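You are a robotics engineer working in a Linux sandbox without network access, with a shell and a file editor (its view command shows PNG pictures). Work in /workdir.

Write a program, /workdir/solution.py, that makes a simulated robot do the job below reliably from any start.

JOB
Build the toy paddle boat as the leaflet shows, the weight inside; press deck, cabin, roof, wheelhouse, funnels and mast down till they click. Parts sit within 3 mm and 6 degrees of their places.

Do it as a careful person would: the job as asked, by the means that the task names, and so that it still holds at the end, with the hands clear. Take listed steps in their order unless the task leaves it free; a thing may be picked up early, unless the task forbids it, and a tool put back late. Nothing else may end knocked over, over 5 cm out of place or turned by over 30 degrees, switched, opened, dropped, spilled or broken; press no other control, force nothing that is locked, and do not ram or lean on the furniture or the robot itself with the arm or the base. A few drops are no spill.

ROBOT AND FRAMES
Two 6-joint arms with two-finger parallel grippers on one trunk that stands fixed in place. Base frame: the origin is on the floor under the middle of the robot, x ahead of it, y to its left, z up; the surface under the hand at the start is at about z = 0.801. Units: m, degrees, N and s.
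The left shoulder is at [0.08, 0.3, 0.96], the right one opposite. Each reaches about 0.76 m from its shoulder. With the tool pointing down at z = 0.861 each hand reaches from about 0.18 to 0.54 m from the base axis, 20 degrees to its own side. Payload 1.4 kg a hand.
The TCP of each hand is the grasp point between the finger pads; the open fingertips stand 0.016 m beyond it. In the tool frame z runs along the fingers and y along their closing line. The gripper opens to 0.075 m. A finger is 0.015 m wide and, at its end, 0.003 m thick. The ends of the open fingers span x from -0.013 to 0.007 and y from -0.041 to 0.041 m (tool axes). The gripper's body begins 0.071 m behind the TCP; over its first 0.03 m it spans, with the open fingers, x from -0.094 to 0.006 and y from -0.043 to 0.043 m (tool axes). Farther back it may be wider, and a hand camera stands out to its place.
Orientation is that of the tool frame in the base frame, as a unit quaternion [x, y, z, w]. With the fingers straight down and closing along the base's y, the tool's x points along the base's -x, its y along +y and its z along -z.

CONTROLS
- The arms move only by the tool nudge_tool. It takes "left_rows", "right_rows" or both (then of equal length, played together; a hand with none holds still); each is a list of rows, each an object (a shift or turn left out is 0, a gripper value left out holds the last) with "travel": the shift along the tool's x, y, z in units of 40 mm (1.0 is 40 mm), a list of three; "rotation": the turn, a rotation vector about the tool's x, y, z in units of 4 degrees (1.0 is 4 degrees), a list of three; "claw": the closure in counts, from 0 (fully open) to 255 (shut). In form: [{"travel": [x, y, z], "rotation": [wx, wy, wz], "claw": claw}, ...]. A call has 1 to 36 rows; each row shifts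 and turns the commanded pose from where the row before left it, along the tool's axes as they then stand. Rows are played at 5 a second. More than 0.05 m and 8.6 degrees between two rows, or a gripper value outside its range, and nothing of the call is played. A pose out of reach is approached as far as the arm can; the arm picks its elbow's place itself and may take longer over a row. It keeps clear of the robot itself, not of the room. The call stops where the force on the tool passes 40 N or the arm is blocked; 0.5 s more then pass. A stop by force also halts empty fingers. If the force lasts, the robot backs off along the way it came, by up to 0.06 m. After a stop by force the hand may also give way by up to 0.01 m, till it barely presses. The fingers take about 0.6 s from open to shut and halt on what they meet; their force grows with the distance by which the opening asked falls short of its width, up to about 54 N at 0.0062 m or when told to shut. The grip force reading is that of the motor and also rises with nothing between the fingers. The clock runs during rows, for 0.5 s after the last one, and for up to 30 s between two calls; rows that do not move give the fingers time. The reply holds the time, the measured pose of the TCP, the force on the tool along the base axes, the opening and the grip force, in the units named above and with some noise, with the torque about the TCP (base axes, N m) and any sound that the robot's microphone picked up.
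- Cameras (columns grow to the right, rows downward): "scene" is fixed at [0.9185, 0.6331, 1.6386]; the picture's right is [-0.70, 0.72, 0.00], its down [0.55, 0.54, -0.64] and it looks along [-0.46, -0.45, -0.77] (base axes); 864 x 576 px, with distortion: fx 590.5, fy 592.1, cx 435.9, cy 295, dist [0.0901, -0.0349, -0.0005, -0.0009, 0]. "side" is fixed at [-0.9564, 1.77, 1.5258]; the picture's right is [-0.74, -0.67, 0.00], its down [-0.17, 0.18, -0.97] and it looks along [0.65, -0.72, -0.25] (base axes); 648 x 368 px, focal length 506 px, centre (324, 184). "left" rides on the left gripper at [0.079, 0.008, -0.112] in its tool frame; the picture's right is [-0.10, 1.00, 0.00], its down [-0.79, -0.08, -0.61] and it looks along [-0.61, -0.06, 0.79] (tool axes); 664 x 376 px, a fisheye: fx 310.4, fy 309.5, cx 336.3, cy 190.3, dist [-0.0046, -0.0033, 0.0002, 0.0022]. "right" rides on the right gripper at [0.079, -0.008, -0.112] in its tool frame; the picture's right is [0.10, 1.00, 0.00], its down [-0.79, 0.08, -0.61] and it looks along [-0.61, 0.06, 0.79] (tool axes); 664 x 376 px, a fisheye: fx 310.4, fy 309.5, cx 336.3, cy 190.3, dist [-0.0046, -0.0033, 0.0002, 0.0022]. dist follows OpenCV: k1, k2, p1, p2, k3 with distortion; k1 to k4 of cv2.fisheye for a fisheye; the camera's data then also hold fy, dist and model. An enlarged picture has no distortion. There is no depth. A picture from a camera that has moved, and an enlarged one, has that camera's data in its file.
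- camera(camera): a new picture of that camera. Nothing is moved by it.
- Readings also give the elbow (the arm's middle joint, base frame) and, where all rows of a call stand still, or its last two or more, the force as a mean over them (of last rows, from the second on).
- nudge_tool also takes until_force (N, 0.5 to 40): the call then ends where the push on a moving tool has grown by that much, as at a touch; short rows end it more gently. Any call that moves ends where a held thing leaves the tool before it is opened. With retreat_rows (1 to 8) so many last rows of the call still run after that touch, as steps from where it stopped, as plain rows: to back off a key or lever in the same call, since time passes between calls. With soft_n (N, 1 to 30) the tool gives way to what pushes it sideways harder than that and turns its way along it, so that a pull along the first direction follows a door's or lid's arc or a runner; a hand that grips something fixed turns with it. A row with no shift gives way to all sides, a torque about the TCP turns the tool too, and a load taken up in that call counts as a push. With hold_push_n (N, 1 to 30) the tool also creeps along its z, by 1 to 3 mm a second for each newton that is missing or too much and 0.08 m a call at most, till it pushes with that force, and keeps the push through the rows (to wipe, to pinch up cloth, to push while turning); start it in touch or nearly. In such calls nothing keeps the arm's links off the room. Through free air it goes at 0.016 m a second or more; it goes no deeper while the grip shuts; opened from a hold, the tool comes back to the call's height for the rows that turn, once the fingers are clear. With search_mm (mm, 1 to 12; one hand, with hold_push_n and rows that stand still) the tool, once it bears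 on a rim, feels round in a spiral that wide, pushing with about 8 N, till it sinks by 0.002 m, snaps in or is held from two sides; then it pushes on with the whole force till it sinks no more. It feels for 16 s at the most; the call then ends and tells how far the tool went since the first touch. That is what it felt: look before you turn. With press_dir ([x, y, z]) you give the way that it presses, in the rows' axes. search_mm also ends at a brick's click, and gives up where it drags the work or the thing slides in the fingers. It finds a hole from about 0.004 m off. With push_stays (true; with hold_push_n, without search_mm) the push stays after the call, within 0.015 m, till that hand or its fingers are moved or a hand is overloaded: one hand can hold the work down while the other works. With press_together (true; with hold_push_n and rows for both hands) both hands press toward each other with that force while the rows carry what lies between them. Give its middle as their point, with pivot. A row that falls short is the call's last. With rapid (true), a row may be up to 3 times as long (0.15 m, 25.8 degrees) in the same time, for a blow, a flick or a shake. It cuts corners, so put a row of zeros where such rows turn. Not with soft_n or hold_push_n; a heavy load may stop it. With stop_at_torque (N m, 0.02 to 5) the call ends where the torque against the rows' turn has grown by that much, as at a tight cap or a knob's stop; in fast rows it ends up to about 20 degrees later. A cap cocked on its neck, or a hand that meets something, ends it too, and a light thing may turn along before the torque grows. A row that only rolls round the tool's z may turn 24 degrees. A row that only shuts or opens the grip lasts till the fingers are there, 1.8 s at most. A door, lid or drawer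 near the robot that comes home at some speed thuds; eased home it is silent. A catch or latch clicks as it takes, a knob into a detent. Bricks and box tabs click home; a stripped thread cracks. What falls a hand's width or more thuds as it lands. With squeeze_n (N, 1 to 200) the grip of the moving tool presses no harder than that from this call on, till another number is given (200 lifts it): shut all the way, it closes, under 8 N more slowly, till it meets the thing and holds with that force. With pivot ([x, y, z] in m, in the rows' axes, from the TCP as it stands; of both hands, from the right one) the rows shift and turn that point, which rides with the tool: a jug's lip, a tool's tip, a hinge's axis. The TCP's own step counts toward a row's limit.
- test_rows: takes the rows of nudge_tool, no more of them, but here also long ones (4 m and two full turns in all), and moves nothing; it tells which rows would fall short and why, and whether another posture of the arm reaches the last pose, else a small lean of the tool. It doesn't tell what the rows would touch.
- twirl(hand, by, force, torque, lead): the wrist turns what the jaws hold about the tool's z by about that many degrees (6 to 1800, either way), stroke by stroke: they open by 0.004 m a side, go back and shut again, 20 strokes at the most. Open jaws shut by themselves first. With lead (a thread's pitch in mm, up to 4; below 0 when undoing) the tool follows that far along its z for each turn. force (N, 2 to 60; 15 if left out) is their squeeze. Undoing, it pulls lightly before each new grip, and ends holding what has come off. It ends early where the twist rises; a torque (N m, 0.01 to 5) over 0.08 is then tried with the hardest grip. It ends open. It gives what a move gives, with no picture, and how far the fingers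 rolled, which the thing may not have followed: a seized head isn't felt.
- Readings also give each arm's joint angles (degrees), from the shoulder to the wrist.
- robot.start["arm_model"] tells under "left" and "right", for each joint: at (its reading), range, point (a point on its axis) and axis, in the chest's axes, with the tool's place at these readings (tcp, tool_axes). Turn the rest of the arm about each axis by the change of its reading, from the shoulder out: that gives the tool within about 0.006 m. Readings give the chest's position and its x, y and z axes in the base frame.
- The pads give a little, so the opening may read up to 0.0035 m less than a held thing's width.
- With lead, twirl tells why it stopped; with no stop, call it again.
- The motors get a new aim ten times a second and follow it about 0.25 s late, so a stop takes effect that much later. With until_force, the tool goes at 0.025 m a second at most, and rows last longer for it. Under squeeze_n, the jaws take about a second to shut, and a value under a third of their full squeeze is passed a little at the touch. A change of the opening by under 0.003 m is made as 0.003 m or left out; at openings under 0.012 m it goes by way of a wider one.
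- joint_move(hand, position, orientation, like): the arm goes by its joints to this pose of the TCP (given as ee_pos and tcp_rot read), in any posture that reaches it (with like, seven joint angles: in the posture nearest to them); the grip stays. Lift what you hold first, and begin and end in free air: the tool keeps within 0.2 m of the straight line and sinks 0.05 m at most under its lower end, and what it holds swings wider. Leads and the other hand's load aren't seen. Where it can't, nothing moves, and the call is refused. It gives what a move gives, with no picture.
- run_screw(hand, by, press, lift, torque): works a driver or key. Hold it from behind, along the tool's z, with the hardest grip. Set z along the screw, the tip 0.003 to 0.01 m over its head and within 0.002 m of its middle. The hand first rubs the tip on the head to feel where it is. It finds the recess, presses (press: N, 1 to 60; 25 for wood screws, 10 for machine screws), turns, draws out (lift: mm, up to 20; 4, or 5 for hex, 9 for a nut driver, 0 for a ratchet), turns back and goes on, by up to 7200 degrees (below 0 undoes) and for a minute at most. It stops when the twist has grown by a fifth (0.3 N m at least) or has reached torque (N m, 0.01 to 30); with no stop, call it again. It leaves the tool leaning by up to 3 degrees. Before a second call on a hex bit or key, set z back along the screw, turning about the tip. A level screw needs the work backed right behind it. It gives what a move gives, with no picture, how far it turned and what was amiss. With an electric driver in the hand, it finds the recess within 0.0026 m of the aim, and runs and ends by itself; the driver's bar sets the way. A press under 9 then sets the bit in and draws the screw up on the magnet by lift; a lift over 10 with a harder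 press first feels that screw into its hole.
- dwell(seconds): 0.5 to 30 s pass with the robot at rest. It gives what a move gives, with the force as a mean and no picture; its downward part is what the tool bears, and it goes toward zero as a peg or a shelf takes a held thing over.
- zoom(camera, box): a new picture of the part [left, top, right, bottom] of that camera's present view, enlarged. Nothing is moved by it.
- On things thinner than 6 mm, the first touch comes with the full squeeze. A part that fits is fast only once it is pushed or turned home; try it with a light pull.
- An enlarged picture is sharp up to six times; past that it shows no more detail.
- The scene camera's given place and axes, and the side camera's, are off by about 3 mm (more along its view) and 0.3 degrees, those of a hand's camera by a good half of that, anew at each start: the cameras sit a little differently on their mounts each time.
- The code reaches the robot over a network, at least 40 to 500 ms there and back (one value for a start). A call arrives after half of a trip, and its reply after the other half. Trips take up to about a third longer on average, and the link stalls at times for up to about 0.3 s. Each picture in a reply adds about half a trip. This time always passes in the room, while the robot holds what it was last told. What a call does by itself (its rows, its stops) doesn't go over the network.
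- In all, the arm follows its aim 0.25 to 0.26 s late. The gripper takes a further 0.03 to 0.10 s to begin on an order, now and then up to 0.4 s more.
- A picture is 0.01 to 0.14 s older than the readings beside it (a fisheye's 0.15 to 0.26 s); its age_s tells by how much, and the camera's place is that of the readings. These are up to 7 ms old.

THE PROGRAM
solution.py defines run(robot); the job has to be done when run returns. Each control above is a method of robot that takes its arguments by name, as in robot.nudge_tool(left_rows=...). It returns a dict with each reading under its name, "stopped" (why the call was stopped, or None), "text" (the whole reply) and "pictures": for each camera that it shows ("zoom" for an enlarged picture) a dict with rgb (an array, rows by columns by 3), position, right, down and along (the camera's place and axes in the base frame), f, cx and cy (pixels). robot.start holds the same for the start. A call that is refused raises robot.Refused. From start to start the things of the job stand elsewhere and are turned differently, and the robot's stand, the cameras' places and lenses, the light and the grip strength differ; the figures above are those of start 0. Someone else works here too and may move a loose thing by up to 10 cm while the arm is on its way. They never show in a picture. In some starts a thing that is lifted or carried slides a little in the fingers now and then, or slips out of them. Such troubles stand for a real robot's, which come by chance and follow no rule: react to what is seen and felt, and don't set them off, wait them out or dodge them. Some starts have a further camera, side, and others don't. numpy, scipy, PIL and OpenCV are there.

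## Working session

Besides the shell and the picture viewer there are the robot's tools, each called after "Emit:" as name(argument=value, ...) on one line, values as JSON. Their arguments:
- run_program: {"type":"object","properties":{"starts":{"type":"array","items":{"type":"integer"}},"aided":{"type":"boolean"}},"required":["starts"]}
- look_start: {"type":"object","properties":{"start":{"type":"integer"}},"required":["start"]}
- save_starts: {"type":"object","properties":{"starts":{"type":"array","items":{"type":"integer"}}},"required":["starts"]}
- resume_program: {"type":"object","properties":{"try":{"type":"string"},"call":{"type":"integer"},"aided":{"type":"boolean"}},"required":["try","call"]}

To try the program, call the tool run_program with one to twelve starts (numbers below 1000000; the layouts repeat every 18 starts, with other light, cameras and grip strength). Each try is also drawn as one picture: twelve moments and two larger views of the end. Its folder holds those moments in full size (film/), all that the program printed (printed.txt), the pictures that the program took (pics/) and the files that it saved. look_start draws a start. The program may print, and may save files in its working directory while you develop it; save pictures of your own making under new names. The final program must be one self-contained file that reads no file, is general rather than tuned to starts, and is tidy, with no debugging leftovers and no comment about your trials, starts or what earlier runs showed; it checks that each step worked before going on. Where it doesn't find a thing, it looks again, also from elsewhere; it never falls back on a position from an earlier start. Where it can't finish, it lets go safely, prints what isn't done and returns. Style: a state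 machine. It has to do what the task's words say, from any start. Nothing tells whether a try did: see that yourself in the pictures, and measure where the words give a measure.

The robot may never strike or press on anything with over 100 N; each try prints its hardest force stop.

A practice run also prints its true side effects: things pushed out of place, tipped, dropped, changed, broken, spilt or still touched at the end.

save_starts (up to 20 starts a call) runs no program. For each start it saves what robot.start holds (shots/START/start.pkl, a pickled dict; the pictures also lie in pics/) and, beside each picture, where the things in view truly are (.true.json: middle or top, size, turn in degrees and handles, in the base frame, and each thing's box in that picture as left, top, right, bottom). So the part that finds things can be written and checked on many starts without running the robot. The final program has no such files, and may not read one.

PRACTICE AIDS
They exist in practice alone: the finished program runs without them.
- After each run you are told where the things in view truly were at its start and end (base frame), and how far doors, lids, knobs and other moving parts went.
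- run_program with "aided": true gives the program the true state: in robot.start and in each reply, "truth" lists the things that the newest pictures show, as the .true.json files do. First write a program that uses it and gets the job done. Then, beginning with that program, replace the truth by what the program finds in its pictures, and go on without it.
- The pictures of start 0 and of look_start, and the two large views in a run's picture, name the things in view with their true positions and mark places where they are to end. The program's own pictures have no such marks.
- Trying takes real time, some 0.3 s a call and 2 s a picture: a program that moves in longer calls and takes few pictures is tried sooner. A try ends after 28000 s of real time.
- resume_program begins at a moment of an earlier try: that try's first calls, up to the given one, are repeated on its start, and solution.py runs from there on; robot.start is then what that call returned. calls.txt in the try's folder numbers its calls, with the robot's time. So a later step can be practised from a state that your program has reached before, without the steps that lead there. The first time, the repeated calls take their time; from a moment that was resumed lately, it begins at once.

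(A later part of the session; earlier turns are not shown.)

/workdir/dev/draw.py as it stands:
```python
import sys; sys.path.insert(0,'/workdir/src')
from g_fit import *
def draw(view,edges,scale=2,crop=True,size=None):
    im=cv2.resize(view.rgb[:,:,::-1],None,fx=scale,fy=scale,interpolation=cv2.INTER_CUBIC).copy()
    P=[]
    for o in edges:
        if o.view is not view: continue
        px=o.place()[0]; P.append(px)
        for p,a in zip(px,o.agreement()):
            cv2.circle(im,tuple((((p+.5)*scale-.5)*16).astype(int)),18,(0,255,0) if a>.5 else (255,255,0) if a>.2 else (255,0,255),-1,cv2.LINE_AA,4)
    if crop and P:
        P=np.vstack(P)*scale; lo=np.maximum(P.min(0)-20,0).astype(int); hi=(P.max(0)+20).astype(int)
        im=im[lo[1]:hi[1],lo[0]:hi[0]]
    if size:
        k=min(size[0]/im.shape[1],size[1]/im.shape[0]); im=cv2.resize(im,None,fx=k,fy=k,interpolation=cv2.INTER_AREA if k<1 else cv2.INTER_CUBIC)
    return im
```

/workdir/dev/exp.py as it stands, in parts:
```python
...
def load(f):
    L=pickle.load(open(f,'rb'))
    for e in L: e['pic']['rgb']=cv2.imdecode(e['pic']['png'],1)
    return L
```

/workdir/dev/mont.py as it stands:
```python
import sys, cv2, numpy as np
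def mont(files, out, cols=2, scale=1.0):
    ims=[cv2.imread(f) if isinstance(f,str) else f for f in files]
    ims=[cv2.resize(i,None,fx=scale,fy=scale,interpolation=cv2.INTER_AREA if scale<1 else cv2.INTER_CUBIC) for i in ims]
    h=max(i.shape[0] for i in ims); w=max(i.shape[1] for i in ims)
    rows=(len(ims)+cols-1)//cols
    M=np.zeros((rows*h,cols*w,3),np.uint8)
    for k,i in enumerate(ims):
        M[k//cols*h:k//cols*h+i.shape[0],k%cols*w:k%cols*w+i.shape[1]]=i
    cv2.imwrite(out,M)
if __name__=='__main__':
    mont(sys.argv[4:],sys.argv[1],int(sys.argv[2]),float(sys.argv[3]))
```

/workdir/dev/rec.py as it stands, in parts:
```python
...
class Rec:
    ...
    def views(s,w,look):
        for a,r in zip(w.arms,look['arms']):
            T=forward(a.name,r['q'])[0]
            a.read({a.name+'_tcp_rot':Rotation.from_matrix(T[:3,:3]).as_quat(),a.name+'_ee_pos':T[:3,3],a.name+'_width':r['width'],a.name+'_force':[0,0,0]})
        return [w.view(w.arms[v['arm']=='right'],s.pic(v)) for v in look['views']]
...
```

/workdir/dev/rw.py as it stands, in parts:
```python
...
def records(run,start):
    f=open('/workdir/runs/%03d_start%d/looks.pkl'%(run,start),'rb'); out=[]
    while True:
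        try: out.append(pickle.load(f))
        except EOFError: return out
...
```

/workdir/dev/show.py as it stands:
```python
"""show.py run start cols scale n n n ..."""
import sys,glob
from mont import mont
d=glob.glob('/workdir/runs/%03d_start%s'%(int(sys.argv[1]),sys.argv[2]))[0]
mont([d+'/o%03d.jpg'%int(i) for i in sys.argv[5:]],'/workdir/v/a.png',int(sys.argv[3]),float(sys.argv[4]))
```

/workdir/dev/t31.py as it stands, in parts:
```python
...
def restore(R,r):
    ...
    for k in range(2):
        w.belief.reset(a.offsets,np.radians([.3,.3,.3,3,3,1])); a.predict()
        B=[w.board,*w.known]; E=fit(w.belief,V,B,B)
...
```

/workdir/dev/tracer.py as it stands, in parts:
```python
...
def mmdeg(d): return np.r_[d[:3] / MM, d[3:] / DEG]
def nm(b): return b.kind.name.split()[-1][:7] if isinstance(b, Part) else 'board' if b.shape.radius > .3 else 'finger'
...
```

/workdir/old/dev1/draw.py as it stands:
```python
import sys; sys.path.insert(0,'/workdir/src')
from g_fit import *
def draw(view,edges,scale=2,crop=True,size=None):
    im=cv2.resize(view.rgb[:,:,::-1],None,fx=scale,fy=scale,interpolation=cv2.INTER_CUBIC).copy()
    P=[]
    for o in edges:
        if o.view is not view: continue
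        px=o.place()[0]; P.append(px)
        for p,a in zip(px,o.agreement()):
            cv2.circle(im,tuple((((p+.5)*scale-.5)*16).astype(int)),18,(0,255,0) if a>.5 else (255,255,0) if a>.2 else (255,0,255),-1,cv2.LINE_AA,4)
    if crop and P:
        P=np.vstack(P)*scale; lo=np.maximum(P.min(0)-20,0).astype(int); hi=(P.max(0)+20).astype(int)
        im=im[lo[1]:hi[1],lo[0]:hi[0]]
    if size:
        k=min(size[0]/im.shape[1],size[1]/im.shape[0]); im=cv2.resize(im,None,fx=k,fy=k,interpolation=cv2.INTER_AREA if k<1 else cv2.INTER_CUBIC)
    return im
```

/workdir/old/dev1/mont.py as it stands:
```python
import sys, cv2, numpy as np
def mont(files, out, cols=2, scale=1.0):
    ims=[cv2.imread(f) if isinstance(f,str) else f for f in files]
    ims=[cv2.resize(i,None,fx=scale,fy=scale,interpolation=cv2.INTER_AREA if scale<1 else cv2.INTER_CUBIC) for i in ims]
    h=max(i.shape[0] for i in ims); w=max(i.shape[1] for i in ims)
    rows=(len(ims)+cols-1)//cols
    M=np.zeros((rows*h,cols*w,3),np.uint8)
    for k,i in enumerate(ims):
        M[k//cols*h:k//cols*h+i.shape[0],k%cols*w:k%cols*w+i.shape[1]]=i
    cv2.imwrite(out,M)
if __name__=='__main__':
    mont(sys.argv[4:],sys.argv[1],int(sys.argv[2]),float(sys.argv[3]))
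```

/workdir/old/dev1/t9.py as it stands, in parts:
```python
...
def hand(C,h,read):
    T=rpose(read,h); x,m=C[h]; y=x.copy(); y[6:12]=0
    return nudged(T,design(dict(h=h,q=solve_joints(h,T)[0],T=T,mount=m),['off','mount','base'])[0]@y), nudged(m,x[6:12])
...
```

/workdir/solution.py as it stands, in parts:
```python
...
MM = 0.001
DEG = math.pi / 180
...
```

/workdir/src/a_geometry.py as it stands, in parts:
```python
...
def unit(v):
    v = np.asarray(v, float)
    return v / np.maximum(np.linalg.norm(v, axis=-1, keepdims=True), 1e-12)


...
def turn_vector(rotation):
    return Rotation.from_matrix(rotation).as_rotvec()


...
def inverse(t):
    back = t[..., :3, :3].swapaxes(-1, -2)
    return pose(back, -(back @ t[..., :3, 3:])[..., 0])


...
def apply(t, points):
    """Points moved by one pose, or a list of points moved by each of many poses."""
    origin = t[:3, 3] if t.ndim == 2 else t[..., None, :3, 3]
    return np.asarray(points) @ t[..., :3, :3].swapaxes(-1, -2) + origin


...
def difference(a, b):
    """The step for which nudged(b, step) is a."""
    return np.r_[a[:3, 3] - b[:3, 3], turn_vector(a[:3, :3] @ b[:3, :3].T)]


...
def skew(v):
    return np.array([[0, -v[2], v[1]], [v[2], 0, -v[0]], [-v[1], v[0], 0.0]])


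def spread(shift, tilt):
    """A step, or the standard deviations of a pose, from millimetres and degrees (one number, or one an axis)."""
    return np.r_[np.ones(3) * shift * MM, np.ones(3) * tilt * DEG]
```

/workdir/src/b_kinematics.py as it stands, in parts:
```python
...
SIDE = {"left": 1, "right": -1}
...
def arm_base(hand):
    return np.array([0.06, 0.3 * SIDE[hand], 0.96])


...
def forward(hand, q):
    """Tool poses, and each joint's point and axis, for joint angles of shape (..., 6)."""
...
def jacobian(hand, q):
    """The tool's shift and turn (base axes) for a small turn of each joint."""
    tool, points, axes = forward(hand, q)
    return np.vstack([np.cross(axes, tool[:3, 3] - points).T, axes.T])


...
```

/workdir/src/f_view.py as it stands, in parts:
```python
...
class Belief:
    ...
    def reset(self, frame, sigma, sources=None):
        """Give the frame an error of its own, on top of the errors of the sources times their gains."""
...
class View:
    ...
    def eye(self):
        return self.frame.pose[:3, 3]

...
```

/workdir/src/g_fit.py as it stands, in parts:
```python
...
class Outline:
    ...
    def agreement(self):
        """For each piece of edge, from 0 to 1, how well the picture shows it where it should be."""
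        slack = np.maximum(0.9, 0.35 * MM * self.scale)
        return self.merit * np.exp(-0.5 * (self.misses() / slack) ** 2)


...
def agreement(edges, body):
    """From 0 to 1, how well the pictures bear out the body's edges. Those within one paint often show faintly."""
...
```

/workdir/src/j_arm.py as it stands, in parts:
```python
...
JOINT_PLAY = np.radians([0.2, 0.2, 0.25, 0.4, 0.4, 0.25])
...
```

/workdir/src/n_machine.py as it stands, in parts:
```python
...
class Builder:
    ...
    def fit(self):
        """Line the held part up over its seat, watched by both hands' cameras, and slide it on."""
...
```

```bash
cd /workdir/dev; sed -i 's/np.radians(\[.3,.3,.3,3,3,1\])/np.radians([2,2,2,3,3,2])/' t31.py; timeout 500 python t31.py 20 6 left 12 20; sed -n '/FETCH weight/,/SETBACK/p' ../runs/020_start6/out.txt | sed -E 's/ +/ /g' | cut -c1-200 | head -30
```

```text
4 [-8.  8. 72. 82. -0.  0.] [ 1.   0.6 -1.4  8.4 -1.2 -0.6] [ 9.  1. -0.] board 0.82 hull 0.86 deck 0.80 ring 0.56 wheel 0.75 roof 0.7
5 [-47.  35.  61.  78.  29.  89.] [ 0.6 -0.7  0.7  7.8 -1.  -0.5] [ -4. -14.   1.] board 0.83 hull 0.99 deck 0.91 ring 0.79 wheel 0.82 wheelho 
6 [ 16.  37.  55.  80. -18. -55.] [ 0.1 -1.6  1.7  8.3 -1.2 -0.6] [-9.  8. -3.] board 0.82 hull 0.88 deck 0.77 ring 0.80 wheel 0.88 roof 0.8
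10 [-31.  36.  71.  76.  17.  84.] [ 0.1 -1.1  1.2  7.9 -1.4 -0.1] [-26.  -2.   3.] board 0.78 hull 0.95 ring 0.79 wheel 0.40
11 [-31.  20. 102.  51.  16.  91.] [ 0.9 -0.4  0.   7.9 -1.  -0.8] [-0. -1.  0.] board 0.82 hull 0.85 weight 0.80 deck 0.99 ring 0.85 wheel 0
12 [-31.  19. 108.  44.  15.  91.] [ 0.8 -0.5  0.1  7.8 -0.9 -0.7] [ 3. -1. -0.] board 0.58 weight 0.77
14 [-45.  51.  48.  65. -11. -52.] [-1.3 -3.4  5.6  6.8 -1.6  0.8] [ 6.  2. -1.] board 0.79 hull 0.93 weight 0.77 ring 0.73 roof 0.91 wheelho
16 [-44.  50.  53.  60. -10. -53.] [-1.4 -2.   3.1  8.4 -0.9  0.5] [ 9. -1. -0.] board 0.52 hull 1.03 weight 0.80 roof 0.75 wheelho 0.41
18 [-47.  37.  67.  63.  20. 113.] [ 0.7 -0.1  0.2  8.4 -1.  -0.4] [17. -6. -3.] board 0.80 hull 0.94 weight 0.69 deck 0.78 ring 0.74 wheel 0
20 [-45.  52.  45.  66. -11. -52.] [-1.4 -3.6  6.   6.7 -1.6  0.9] [ 7.  1. -1.] board 0.76 hull 0.94 weight 0.81 ring 0.73 roof 0.97 wheelho
22 [-44.  50.  53.  59. -12. -53.] [-1.2 -2.2  3.4  8.2 -1.1  0.5] [11.  2. -0.] board 0.63 hull 1.07 weight 0.80 roof 0.83 wheelho 0.43
24 [-44.  50.  54.  58. -11. -52.] [-1.2 -1.7  2.5  9.  -0.6  0.3] [ 9.  0. -0.] board 0.48 hull 1.05 weight 0.81 wheelho 0.43
26 [-45.  51.  52.  61. -11. -52.] [-1.5 -1.7  2.7  8.9 -0.6  0.4] [ 7.  0. -0.] board 0.56 hull 1.07 weight 0.80 wheelho 0.43
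28 [-45.  50.  55.  58. -11. -52.] [-1.3 -1.6  2.5  8.9 -0.6  0.4] [ 9.  0. -0.] board 0.43 hull 1.03 weight 0.79 wheelho 0.42
 49 c20 p10 FETCH weight
 53 c21 p10 opening 36.0 35.7
 53 c21 p10 travel left [-31.4 19.4 102.3 50.4 15.9 91.2] shortfall 0.0
 55 c23 p11 look board 0.82/62 hull 0.85/47 weight 0.79/181 deck 0.97/52 ring 0.85/106 wheel 0.82/32
 58 c24 p11 move left 6 miss [-1.3 1.3 -1.6 0.6 0.3 -0.1] trim [0. 0. 0. 0. 0. 0.] F [-1.2 0.6 -0.4]
 59 c25 p11 move left 4 miss [ 1.3 -1.6 4.1 -0.3 -0.5 0. ] trim [ 1. -1. 1.5 -0.5 -0.2 0.1] F [-0.7 -0.6 -0.6]
 59 c26 p12 look board 0.58/8 weight 0.77/187
 61 c27 p12 move left 4 miss [ 0.7 -0.5 0.2 -0.1 -0.4 0.3] trim [-0. 0.4 -2. -0.2 0.2 0. ] F [-0.9 0.1 0.7]
 63 c28 p12 move left 3 miss [-0.5 -0.1 0.4 -0. -0.1 -0.1] trim [-0.6 0.8 -2.3 -0.1 0.5 -0.2] F [-0.4 0.3 1.1]
 63 c28 p12 grasp miss [-0.2 -0.4 0.5 -0.1 0. -0.1]
 64 c29 p12 opening 0.0 19.4
 66 c30 p12 move left 5 miss [-2.4 1. -1.2 0.4 0.8 -0.1] trim [0. 0. 5. 0. 0. 0.] F [ 0.3 -0.3 -0.4]
 66 c30 p12 FIT weight
 66 c30 p12 travel left [-44.6 50.4 47.6 65.3 -11.3 -52.5] shortfall 0.0
 73 c31 p12 aim right [ 4.2 -23. 147.3 6.6 39.7 3.7] of 41
 80 c34 p12 amiss [('hull', (0.34)), ('wheelho', (0.37)), ('funnel', (0.29))]
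 80 c34 p14 look board 0.33/93 hull 0.40/126 weight 0.44/340 ring 0.45/23 roof 0.22/25 wheelho 0.38/172 funnel 0.30/78 deck 0.90/0
 80 c34 p14 in hand [-0.4 0.1 -0.4 -0.2 -0.6 -0.1]
 83 c35 p14 move left 6 miss [-3. -0.5 -5.9 0.4 0.9 0. ] trim [0. 0. 0. 0. 0. 0.] F [ 0.9 -0.2 -0.5]
 85 c36 p14 move left 2 miss [-1.7 0.1 -2.3 0.3 0.2 -0.2] trim [ 2.4 0.4 5.2 -0.4 -0.7 0. ] F [-0.1 -1.3 -0.6]
 85 c38 p14 amiss [('hull', (0.41))]
 85 c38 p14 amiss [('hull', (0.2))]
 85 c38 p16 look weight 0.32/329 roof 0.54/12 funnel 0.00/107 board 0.46/20 deck 0.87/0 wheelho 0.57/16 flag 0.01/0
 85 c38 p16 SETBACK the boat is not where it was
 334 c188 p62 FETCH weight
 337 c189 p62 opening 36.0 35.7
 342 c190 p62 travel right [ 48.2 40.6 71.4 59.8 -13. -50.3] shortfall 0.0
 346 c192 p63 look board 0.77/30 hull 0.77/43 weight 0.64/196 deck 0.93/0 ring 0.80/110 wheelho 0.71/74
 348 c193 p63 move right 5 miss [-0. 0.7 4.2 0.4 -0.3 -0.1] trim [0. 0. 0. 0. 0. 0.] F [ 0.3 -1. 1. ]
 350 c194 p63 move right 5 miss [ 0.2 0.1 0.3 -0.1 -0.1 0. ] trim [-0. -0.6 -3.3 -0.3 0.3 0.1] F [ 0.6 -0.1 -0.1]
```

```bash
cd /workdir/dev; for d in ../runs/020* ../runs/018*; do [ -d $d ] && echo $d $(grep mount $d/out.txt | sed -E 's/.*mount//'); done; cat > t30.py <<'E'
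from rw import *
np.set_printoptions(precision=1)
for run,s in [(20,0),(20,2),(20,6),(20,8),(20,9),(20,10),(18,1),(18,7),(18,17)]:
  R=records(run,s)
  for k,name in enumerate(SIDE):
    a=R[-1]['arms'][k]; a0=R[1]['arms'][k]
    P=np.array([r['arms'][k]['play'] for r in R])
    print(run,s,name[0],'off',a['offsets']/DEG,'base',(a['base'][:3,3]-arm_base(name))/MM, turn_vector(a['base'][:3,:3])/DEG,'cam drift',mmdeg(difference(a['camera'],a0['camera'])),'play',(P.std(0)/DEG*100).round().astype(int))
E
timeout 100 python t30.py;  timeout 100 python show.py 20 6 2 1 1 2 5 6
```

```text
../runs/020_start0 [ 0.5 0.6 -0.5 0. -0. -0.1] [ 1.8 -1.8 -2.3 0. -0. 0. ]
../runs/020_start10 [-0.9 -1.2 -2. -0. -0. 0.1] [-0.5 0.7 -0.3 -0.1 -0. 0.1]
../runs/020_start2 [-0.9 0.8 -0. -0.1 -0. 0. ] [ 0. 0.1 -1.1 -0.1 -0. 0.1]
../runs/020_start6 [-2.4 -1.2 -0.6 0. -0.1 -0. ] [ 1.6 0. -1.2 -0. 0. 0. ]
../runs/020_start8 [ 2.8 -1.1 -0.7 0.1 0. -0.1] [-0.2 0.8 0.8 0.1 -0. -0.1]
../runs/020_start9 [-0.7 -0.3 1.2 0.1 0. -0.1] [-0.1 -1.2 -1. 0. -0. -0. ]
../runs/018_start0 [ 0.5 0.6 -0.5 0. -0. -0.1] [ 1.8 -1.8 -2.3 0. -0. 0. ]
../runs/018_start1 [-0.4 -0.6 0.7 -0. -0. 0. ] [-0.8 -1.5 1.7 0.1 0. -0. ]
../runs/018_start10 [-0.9 -1.3 -2. -0. -0. 0.1] [-0.5 0.7 -0.4 -0.1 -0. 0.1]
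../runs/018_start17 [ 0.1 -0.1 0.2 0. -0. 0. ] [ 3. -0.7 0.6 0.1 0. -0.1]
../runs/018_start2 [-0.9 0.8 0. -0.1 -0. 0. ] [-0. 0.1 -1.1 -0. -0. 0.1]
../runs/018_start7 [-1.8 1.4 -0.7 -0.1 -0.1 0. ] [ 1.3 -0.3 -0.2 -0.1 0. 0.1]
20 0 l off [-0.   0.3 -1.2  3.8  1.3 -2.1] base [ 9.4 -0.6 -2.8] [ 0.1 -0.1  0. ] cam drift None play [ 8  5  6 15 11  6]
20 0 r off [ 0.2  0.4 -0.1 -1.5  0.4 -0. ] base [-2.5 -0.   2.3] [-0.1 -0.6  0.1] cam drift None play [ 6  8  6 10 17  6]
20 2 l off [-0.1  0.2 -1.  -4.2  1.5  2.3] base [-13.2   3.2   0. ] [ 0.  -0.  -0.4] cam drift None play [ 9  7  7 11 12 10]
20 2 r off [-0.2  0.4  0.2 -2.5  0.6 -3.1] base [-0.4 -3.6 -0.9] [ 0.  -1.  -0.1] cam drift None play [ 9 10  8 15 12  8]
20 6 l off [ 0.7 -0.6  0.4  8.2 -1.2 -0.3] base [14.1 -2.4 -2.7] [0.3 0.  1.2] cam drift None play [16 19 15 23 18 11]
20 6 r off [-0.   0.2 -0.6  0.2  0.6 -2.6] base [-13.9   2.1   1.8] [-0.1 -0.7  0. ] cam drift None play [ 6  8 10 17 13 11]
20 8 l off [ 0.1  1.   0.1  1.9 -1.6 -1.4] base [ 9.2  0.  -1.1] [ 0.1 -1.2  0.2] cam drift None play [ 9  9  5 16 13  7]
20 8 r off [ 0.1  1.1 -0.3 -1.8 -1.2  4.7] base [-9.1  0.8  1.1] [-0.1 -1.1  0.2] cam drift None play [11  7  6 12 18  8]
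20 9 l off [ 0.3  0.6  0.4  0.1  2.1 -1.6] base [-3.5  0.6  0.5] [-0.5 -0.4 -0.3] cam drift None play [18 19  8 22 66 20]
20 9 r off [ 0.4  0.8 -0.1 -0.3 -2.  -4.4] base [ 0.6  0.  -1.4] [ 0.  -0.8  0.8] cam drift None play [14  8  9 18 19 19]
20 10 l off [-0.1  0.9 -0.3 -0.4  1.4 -2.2] base [-4.  -0.4  1.1] [ 0.2 -0.8 -0.3] cam drift None play [ 7  5  5 22 13  7]
20 10 r off [ 0.2  0.1  0.1  2.5 -1.8 -0.3] base [ 8.8  1.2 -2. ] [ 0.  -0.3  0.3] cam drift None play [12  6  8 12 20  7]
18 1 l off [ 0.   0.2  0.4  1.8 -0.6 -2.7] base [ 7.5 -1.3 -0.1] [ 0.  -0.6  0.1] cam drift None play [ 7  9  6 14 17  5]
18 1 r off [ 0.   0.4 -0.4  0.3 -1.1  1.5] base [-4.   1.5 -1.2] [-0.1 -0.6  0. ] cam drift None play [ 9  5  5 13 12  6]
18 7 l off [ 0.   0.7 -0.1 -0.2  0.  -0.2] base [-3.1  0.3  1.4] [ 0.2 -1.   0. ] cam drift None play [ 7  5  6 13 17  9]
18 7 r off [-0.   0.4 -0.3  1.9  0.9  1.8] base [ 4.7 -0.4  0.7] [-0.2 -0.5 -0.2] cam drift None play [11  7  6 11 21  8]
18 17 l off [-0.1  0.8 -0.5  1.6  1.4 -4.2] base [ 0.6 -1.7 -0.3] [-0.2 -0.9 -0. ] cam drift None play [ 6  5  7 11 10  6]
18 17 r off [ 0.1  0.4 -0.   3.1 -0.6 -2.5] base [10.2  1.4 -1.8] [-0.  -0.8  0.1] cam drift None play [ 9  9  7 13 15  6]
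```

View /workdir/v/a.png

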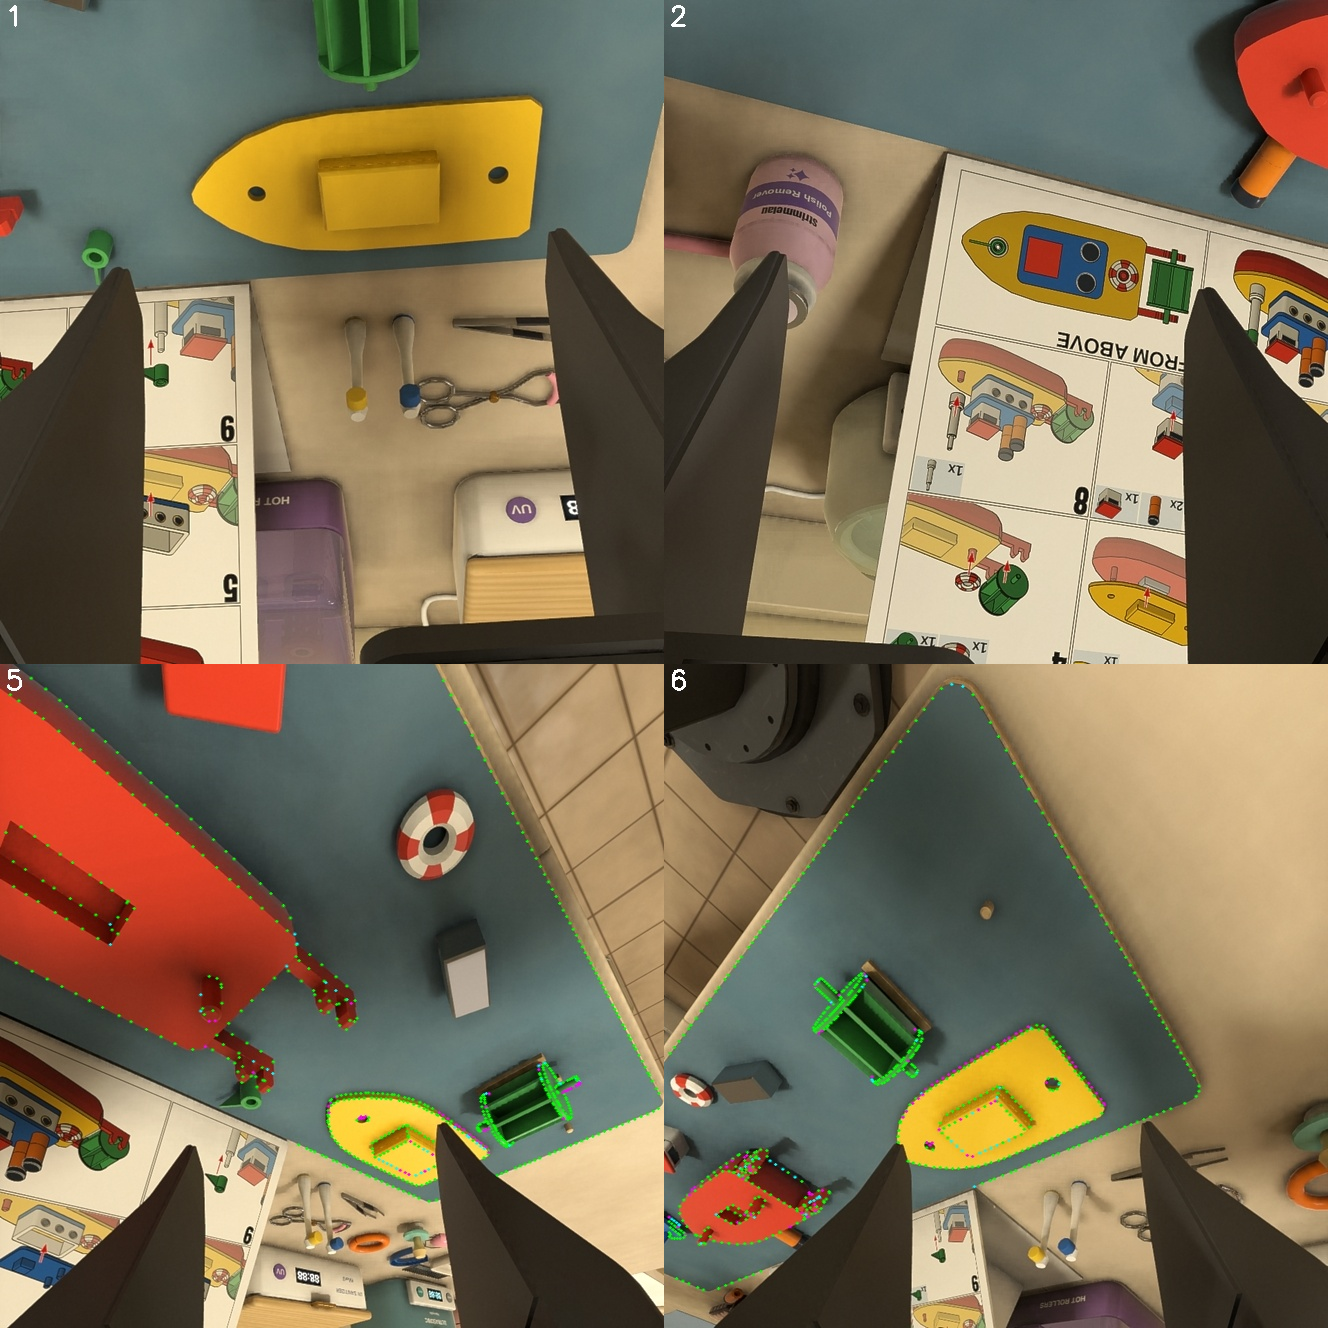

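```bash
cd /workdir/dev; cat > t30.py <<'E'
from rw import *
R=records(20,9)
print(R[20]['truth'].keys()); print(R[20]['truth']['boat hull']); print([v for k,v in R[20]['truth'].items() if 'board' in k])
for r in R[2::6]:
    b=r['board']; t=[v for k,v in r['truth'].items() if 'board' in k]
    print(r['n'],b[:3,3]/MM,turn_vector(b[:3,:3])/DEG, t and (t[0]['centre'],t[0]['yaw']))
E
timeout 100 python t30.py; cat ../src/a_geometry.py
```

```text
dict_keys(['boat hull', 'metal weight', 'paddle wheel', 'green flag', 'life ring', 'boat deck', 'boat cabin', 'cabin roof', 'boat wheelhouse', 'orange funnel', 'boat mast', 'pacifier', 'tweezers', 'spare toothbrush head', 'dental retainer', 'first false fingernail', 'second false fingernail', 'third false fingernail', 'press-on nail stand', 'boat work board', 'boat leaflet', 'dabber dish', 'polish remover dabber', 'gel pot lid', 'gel polish pot', 'nail care drawer'])
{'name': 'boat hull', 'centre': [0.492, -0.173, 0.843], 'size': [0.22, 0.084, 0.055], 'yaw': -96.0, 'tilt': 0, 'foot_top_z': [0.816, 0.871]}
[{'name': 'boat work board', 'centre': [0.489, -0.175, 0.816], 'size': [0.86, 0.236, 0.017], 'yaw': -95.0, 'tilt': 0, 'foot_top_z': [0.808, 0.825]}]
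4 [ 494.8 -176.   810.7] [-0.   0.  -2.4] ([0.489, -0.175, 0.816], -95.0)
10 [ 490.2 -174.9  818.4] [ 0.   0.  -3.5] ([0.489, -0.175, 0.816], -95.0)
19 [ 489.2 -174.1  819.4] [ 0.   0.  -4.1] ([0.489, -0.175, 0.816], -95.0)
29 [ 488.4 -174.2  819.6] [ 0.   0.  -4.1] ([0.489, -0.175, 0.816], -95.0)
36 [ 490.1 -172.5  816.8] [ 0.  0. -4.] ([0.489, -0.175, 0.816], -95.0)
45 [ 490.2 -170.5  813.1] [-0.   0.  -4.7] ([0.489, -0.175, 0.816], -95.0)
54 [ 488.7 -169.9  813. ] [-0.   0.  -4.8] ([0.489, -0.175, 0.816], -95.0)
64 [ 488.6 -166.5  812.9] [-0.   0.  -4.6] ([0.489, -0.175, 0.816], -95.0)
74 [ 489.3 -168.4  813.1] [-0.   0.  -4.6] ([0.489, -0.175, 0.816], -95.0)
84 [ 490.6 -170.5  813.3] [-0.   0.  -4.8] ([0.489, -0.175, 0.816], -95.0)
94 [ 489.4 -170.8  813.1] [-0.   0.  -4.7] ([0.489, -0.175, 0.816], -95.0)
104 [ 489.6 -169.3  813.6] [-0.   0.  -4.9] ([0.489, -0.175, 0.816], -95.0)
114 [ 490.4 -169.9  813.2] [-0.   0.  -4.9] ([0.489, -0.175, 0.816], -95.0)
124 [ 490.1 -170.   813.7] [-0.   0.  -4.8] ([0.489, -0.175, 0.816], -95.0)
134 [ 490.2 -171.6  813.6] [-0.   0.  -4.8] ([0.489, -0.175, 0.816], -95.0)
import itertools
import math
from dataclasses import dataclass
from enum import Enum, auto
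from functools import cache, cached_property

import cv2
import numpy as np
from scipy.spatial import ConvexHull, Delaunay
from scipy.spatial.transform import Rotation

cv2.setNumThreads(1)
TR = dict(calls=0); trace = true_place = trace_look = mmdeg = nm = lambda *a: None  # build: drop

# ----------------------------------------------------------------------------
# Poses: 4 x 4 matrices, lengths in metres
# ----------------------------------------------------------------------------

MM = 0.001
DEG = math.pi / 180
X, Y, Z = np.eye(3)


def unit(v):
    v = np.asarray(v, float)
    return v / np.maximum(np.linalg.norm(v, axis=-1, keepdims=True), 1e-12)


def length(v):
    return float(np.linalg.norm(v))


def turn(vector):
    if np.ndim(vector) > 1:
        return Rotation.from_rotvec(vector).as_matrix()
    return cv2.Rodrigues(np.asarray(vector, float).reshape(3, 1))[0]


def turn_vector(rotation):
    return Rotation.from_matrix(rotation).as_rotvec()


def turn_between(a, b):
    """The smallest rotation that takes direction a to direction b."""
    axis = np.cross(a, b)
    if length(axis) < 1e-9:
        axis = 1e-9 * unit(np.cross(a, X if abs(a[0]) < 0.9 else Y))
    return turn(unit(axis) * math.atan2(length(axis), np.dot(a, b)))


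def angle_between(a, b):
    return math.atan2(length(np.cross(a, b)), np.dot(a, b))


def wrap(angle):
    return (angle + math.pi) % (2 * math.pi) - math.pi


def pose(rotation=None, position=(0, 0, 0)):
    result = np.zeros(np.broadcast_shapes(np.shape(rotation)[:-2], np.shape(position)[:-1]) + (4, 4))
    result[..., :3, :3] = np.eye(3) if rotation is None else rotation
    result[..., :3, 3] = position
    result[..., 3, 3] = 1
    return result


def inverse(t):
    back = t[..., :3, :3].swapaxes(-1, -2)
    return pose(back, -(back @ t[..., :3, 3:])[..., 0])


def shifted(t, offset):
    return pose(t[..., :3, :3], t[..., :3, 3] + offset)


def apply(t, points):
    """Points moved by one pose, or a list of points moved by each of many poses."""
    origin = t[:3, 3] if t.ndim == 2 else t[..., None, :3, 3]
    return np.asarray(points) @ t[..., :3, :3].swapaxes(-1, -2) + origin


def nudged(t, step):
    """The pose shifted by step[:3] and turned about its own origin by step[3:]."""
    return pose(turn(step[..., 3:]) @ t[..., :3, :3], t[..., :3, 3] + step[..., :3])


def difference(a, b):
    """The step for which nudged(b, step) is a."""
    return np.r_[a[:3, 3] - b[:3, 3], turn_vector(a[:3, :3] @ b[:3, :3].T)]


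def heading(t):
    return math.atan2(t[1, 0], t[0, 0])


def skew(v):
    return np.array([[0, -v[2], v[1]], [v[2], 0, -v[0]], [-v[1], v[0], 0.0]])


def spread(shift, tilt):
    """A step, or the standard deviations of a pose, from millimetres and degrees (one number, or one an axis)."""
    return np.r_[np.ones(3) * shift * MM, np.ones(3) * tilt * DEG]
```

```bash
cd /workdir/dev; cat > t32.py <<'E'
# free fit of the hand against the recorded world, at each new posture -> /tmp/hands_RUN_START.pkl
import sys; runs=sys.argv[1:]; sys.argv[1:]=['20','6','left']
from t31 import *
for d in runs:
    R=Rec(d); out=[]; last={}
    for l in R.looks[3:]:
        for k,v in enumerate(l['views']):
            name=v['arm']; q=l['arms'][name=='right']['q']
            if name in last and abs(last[name]-q).max()<8*DEG or not v['file']: continue
            last[name]=q
            l2=dict(l)
            if l['n']<10:
                ref=[x for x in R.looks if x['n']>=10][0]; C=l['board']@inverse(ref['board'])
                l2['parts']=[(p[0],None if p[1] is None else C@p[1],*p[2:]) for p in ref['parts']]
            w=restore(R,l2); a=w.arms[name=='right']; V=R.views(w,l)[k:k+1]
            B=[w.board,*w.known]; T=[b for b in B if all(b is not x.held for x in w.arms)]
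            for p in T[1:]: w.belief.reset(p,spread(.4,.4))
            w.belief.reset(a.hand,spread(5,1)); E=fit(w.belief,V,T,B)
            s=w.belief.slots[a.hand]; C=w.belief.covariance[np.ix_(s,s)]
            ag=sum(o.agreement()[o.border].sum() for o in E)/max(1,sum(o.border.sum() for o in E))
            out.append(dict(n=v['n'],arm=name,q=a.q,hand=a.hand.pose,board=w.board.pose,C=C,ag=ag,held=a.held and nm(a.held),truth=l['truth'].get('boat work board')))
    pickle.dump(out,open('/tmp/hands_%s.pkl'%d.split('/')[-1],'wb')); print(d,len(out),flush=True)
E
(timeout 560 python t32.py ../runs/020_start{6,9,0,2,8} &  timeout 560 python t32.py ../runs/020_start10 ../runs/018_start{1,7,17}; wait)
```

```text
../runs/020_start6 26
../runs/020_start10 46
../runs/020_start9 52
../runs/018_start1 65
../runs/020_start0 61
../runs/020_start2 54
../runs/018_start7 61
../runs/020_start8 56
../runs/018_start17 70
```

```bash
cd /workdir/dev; cat > t33.py <<'E'
from rec import *
def tq(name,q):
    tool,P,A=forward(name,q); com=apply(tool,(-.03,0,-.11))
    return -np.cross(A,com-P)[:,2]
def rigid(p,o):
    B=np.eye(6); B[:3,3:]=-skew(p-o); return B
def terms(name,q,e):
    J=jacobian(name,q+e); T,P,A=forward(name,q+e); R=T[:3,:3]; t=tq(name,q+e)
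    L=np.zeros((6,3)); L[:3]=unit(np.diff(P[1:5],axis=0)).T
    Wr=np.zeros((6,3)); Wr[:3]=np.c_[A[4],A[3],np.cross(A[4],A[3])]
    return dict(off=(J,np.full(6,3*DEG)),base=(rigid(T[:3,3],arm_base(name)),spread(15,1.5)),
      toolT=(np.kron(np.eye(2),R)[:,:3],np.full(3,.01)),toolR=(np.kron(np.eye(2),R)[:,3:],np.full(3,DEG)),wristT=(Wr,np.full(3,.01)),
      links=(L,np.full(3,.005)),gain=(J*(q-np.radians([0,30,80,60,0,0])),np.full(6,.01)),sag=(J*t,np.full(6,.1)),lash=(J*np.tanh(t/.004),np.full(6,.5*DEG)))
data={}
for f in sorted(glob.glob('/tmp/hands_*.pkl')):
    D=[d for d in pickle.load(open(f,'rb')) if d['ag']>.55]
    for name in SIDE: data[f[11:-4],name]=[dict(d,H=D[len(D)//2]['board']@inverse(d['board'])@d['hand']) for d in D if d['arm']==name]
def solve(D,name,keys):
    e=np.zeros(6)
    for it in range(3):
        A,b,Ws=[],[],[]
        for d in D:
            t=terms(name,d['q'],e); J=t['off'][0]
            C=d['C']+J*JOINT_PLAY**2@J.T+np.diag(spread(.7,.1)**2); Ws.append(np.linalg.cholesky(np.linalg.inv(C)).T)
            A.append(np.hstack([t[k][0] for k in keys])); b.append(difference(d['H'],forward(name,d['q']+e)[0])+J@e)
        s=np.concatenate([t[k][1] for k in keys])
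        x=np.linalg.lstsq(np.vstack([W@a for W,a in zip(Ws,A)]+[np.diag(1/s)]),np.concatenate([W@v for W,v in zip(Ws,b)]+[0*s]),rcond=None)[0]; e=x[:6]
    r=np.array([v-a@x for a,v in zip(A,b)])
    return x,r,np.mean([(W@v)**2 for W,v in zip(Ws,r)])
if __name__=='__main__':
  for extra in [[],['toolT'],['toolR'],['wristT'],['links'],['gain'],['sag'],['lash'],['toolT','lash'],['toolT','lash','gain'],['toolT','toolR','wristT','links','gain','sag','lash']]:
    S=[solve(D,n,['off','base']+extra) for (f,n),D in data.items()]
    print(extra,'chi',np.mean([s[2] for s in S]).round(2),np.array([np.sqrt((s[1][:,:3]**2).sum(1).mean())/MM for s in S]).round(1))
  for (f,n),D in data.items():
    x=solve(D,n,['off','base','toolT'])[0]; print(f,n[0],len(D),(x[:6]/DEG).round(1),mmdeg(x[6:12]).round(1),(x[12:]/MM).round(1))
E
timeout 500 python t33.py
```

```text
[] chi 0.48 [2.  1.8 1.9 2.  2.8 2.8 2.  1.8 2.2 2.4 1.9 1.9 3.1 2.3 2.4 1.9 2.7 2.6]
['toolT'] chi 0.44 [2.  1.7 1.6 2.  2.6 2.7 2.  1.8 2.1 2.4 1.7 1.9 2.9 2.1 2.2 1.8 3.2 2.4]
['toolR'] chi 0.45 [2.  1.8 1.9 2.  2.8 2.8 2.  1.7 2.1 2.4 1.8 1.9 2.9 2.3 2.4 1.9 2.7 2.6]
['wristT'] chi 0.44 [2.  1.8 2.  1.9 2.9 2.8 1.9 1.8 2.  2.3 1.7 1.8 2.6 2.1 2.5 2.  2.9 2.6]
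['links'] chi 0.45 [1.9 1.8 1.9 2.  2.7 2.8 1.9 1.9 2.1 2.3 1.8 1.8 2.7 2.2 2.4 1.9 2.7 2.5]
['gain'] chi 0.39 [1.7 1.7 1.6 1.7 2.4 2.6 1.9 1.6 2.  2.3 1.7 1.6 2.6 1.7 2.  1.8 2.5 2.3]
['sag'] chi 0.42 [1.8 1.8 1.6 1.8 2.6 2.7 1.9 1.6 1.8 2.3 1.7 1.7 2.9 1.9 2.1 1.9 2.5 2.5]
['lash'] chi 0.43 [2.  1.8 1.8 1.9 2.7 2.7 1.9 1.8 2.  2.5 1.9 1.8 3.1 2.1 2.1 1.9 3.1 2.6]
['toolT', 'lash'] chi 0.39 [1.9 1.7 1.6 1.9 2.4 2.7 1.9 1.7 2.  2.3 1.7 1.7 2.9 1.9 2.  1.8 3.2 2.5]
['toolT', 'lash', 'gain'] chi 0.34 [1.7 1.6 1.4 1.7 2.2 2.6 1.8 1.5 1.9 2.2 1.6 1.5 2.5 1.5 1.8 1.7 2.8 2.3]
['toolT', 'toolR', 'wristT', 'links', 'gain', 'sag', 'lash'] chi 0.29 [1.7 1.6 1.4 1.6 2.  2.6 1.7 1.3 1.5 2.1 1.3 1.4 1.7 1.3 1.7 1.7 2.8 2.2]
018_start1 l 26 [ 0.1  0.2  0.4  1.9 -0.5 -2.6] [ 7.7 -0.  -0.9  0.  -0.7  0. ] [ 0.4  0.1 -0.2]
018_start1 r 30 [ 0.2  0.6 -0.3  0.1 -1.1  1.4] [-3.9  1.9  0.  -0.1 -0.8  0. ] [0.7 0.3 0.8]
018_start17 l 24 [-0.1  0.6 -0.9  2.2  1.5 -4.2] [ 2.  -1.  -3.  -0.2 -0.8 -0. ] [ 0.3 -0.1 -1.2]
018_start17 r 44 [ 0.2  0.5 -0.2  3.2 -0.7 -2.6] [10.3  2.8 -0.9 -0.  -0.9  0.1] [0.2 0.2 0.6]
018_start7 l 19 [-0.1  0.2 -0.1  0.3  0.1 -0.1] [-1.7 -3.1  1.   0.2 -0.9 -0. ] [ 1.3 -0.2  0.4]
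018_start7 r 36 [-0.3  0.9 -0.4  1.7  1.   1.8] [ 2.9 -3.9  3.4 -0.3 -0.6 -0.1] [ 0.4  0.2 -0.8]
020_start0 l 36 [-0.2  0.4 -1.4  3.9  1.3 -2. ] [10.   0.2 -0.3  0.1 -0.1 -0. ] [ 0.7 -0.1  0.7]
020_start0 r 20 [ 0.1  0.3 -0.2 -1.3  0.4 -0. ] [-3.2  0.6  4.2 -0.1 -0.5  0. ] [0.5 0.9 1.1]
020_start10 l 19 [-0.5  0.8  0.2 -0.7  1.4 -2. ] [-1.5 -0.3  3.3  0.3 -0.9 -0.1] [0.6 0.5 0.1]
020_start10 r 26 [ 0.4  0.3 -0.1  2.6 -1.9 -0.4] [ 9.   1.7 -0.4  0.2 -0.5  0.1] [0.9 0.4 0.9]
020_start2 l 20 [-0.5  0.1 -0.8 -4.3  1.6  2.5] [-13.8   3.    0.4   0.   -0.   -0.1] [ 1.  -0.6  0.6]
020_start2 r 33 [-0.1  0.5 -0.1 -2.2  0.5 -3.1] [-1.5 -4.6 -2.1  0.1 -1.  -0. ] [0.5 0.1 0.8]
020_start6 l 7 [ 1.5 -1.2 -0.3  9.3 -1.3 -0.5] [16.3 -1.3 -3.7  0.6  0.1  0.4] [ 1.7 -0.9  3.7]
020_start6 r 11 [-0.3  0.1 -0.8  0.5  0.7 -2.4] [-14.2   3.4   2.4  -0.2  -0.7  -0.1] [1.  0.2 0.3]
020_start8 l 20 [ 0.2  1.2 -0.4  2.4 -1.6 -1.5] [ 8.1 -0.6 -2.4  0.  -1.3  0.1] [-0.5  0.4 -1.6]
020_start8 r 34 [ 0.2  1.1 -0.6 -1.6 -1.2  4.8] [-10.3   1.4   1.1  -0.1  -1.1   0. ] [ 0.3  0.5 -0.2]
020_start9 l 13 [ 0.  -0.5  1.1 -0.2  2.2 -1.5] [-2.5  0.5 -1.2  0.3 -0.   0. ] [-2.1 -0.5 -0.5]
020_start9 r 32 [ 1.1  1.  -0.3 -0.1 -1.9 -4.4] [ 0.1  0.1 -2.5  0.  -1.   0.3] [ 0.8 -0.3  0.1]
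```

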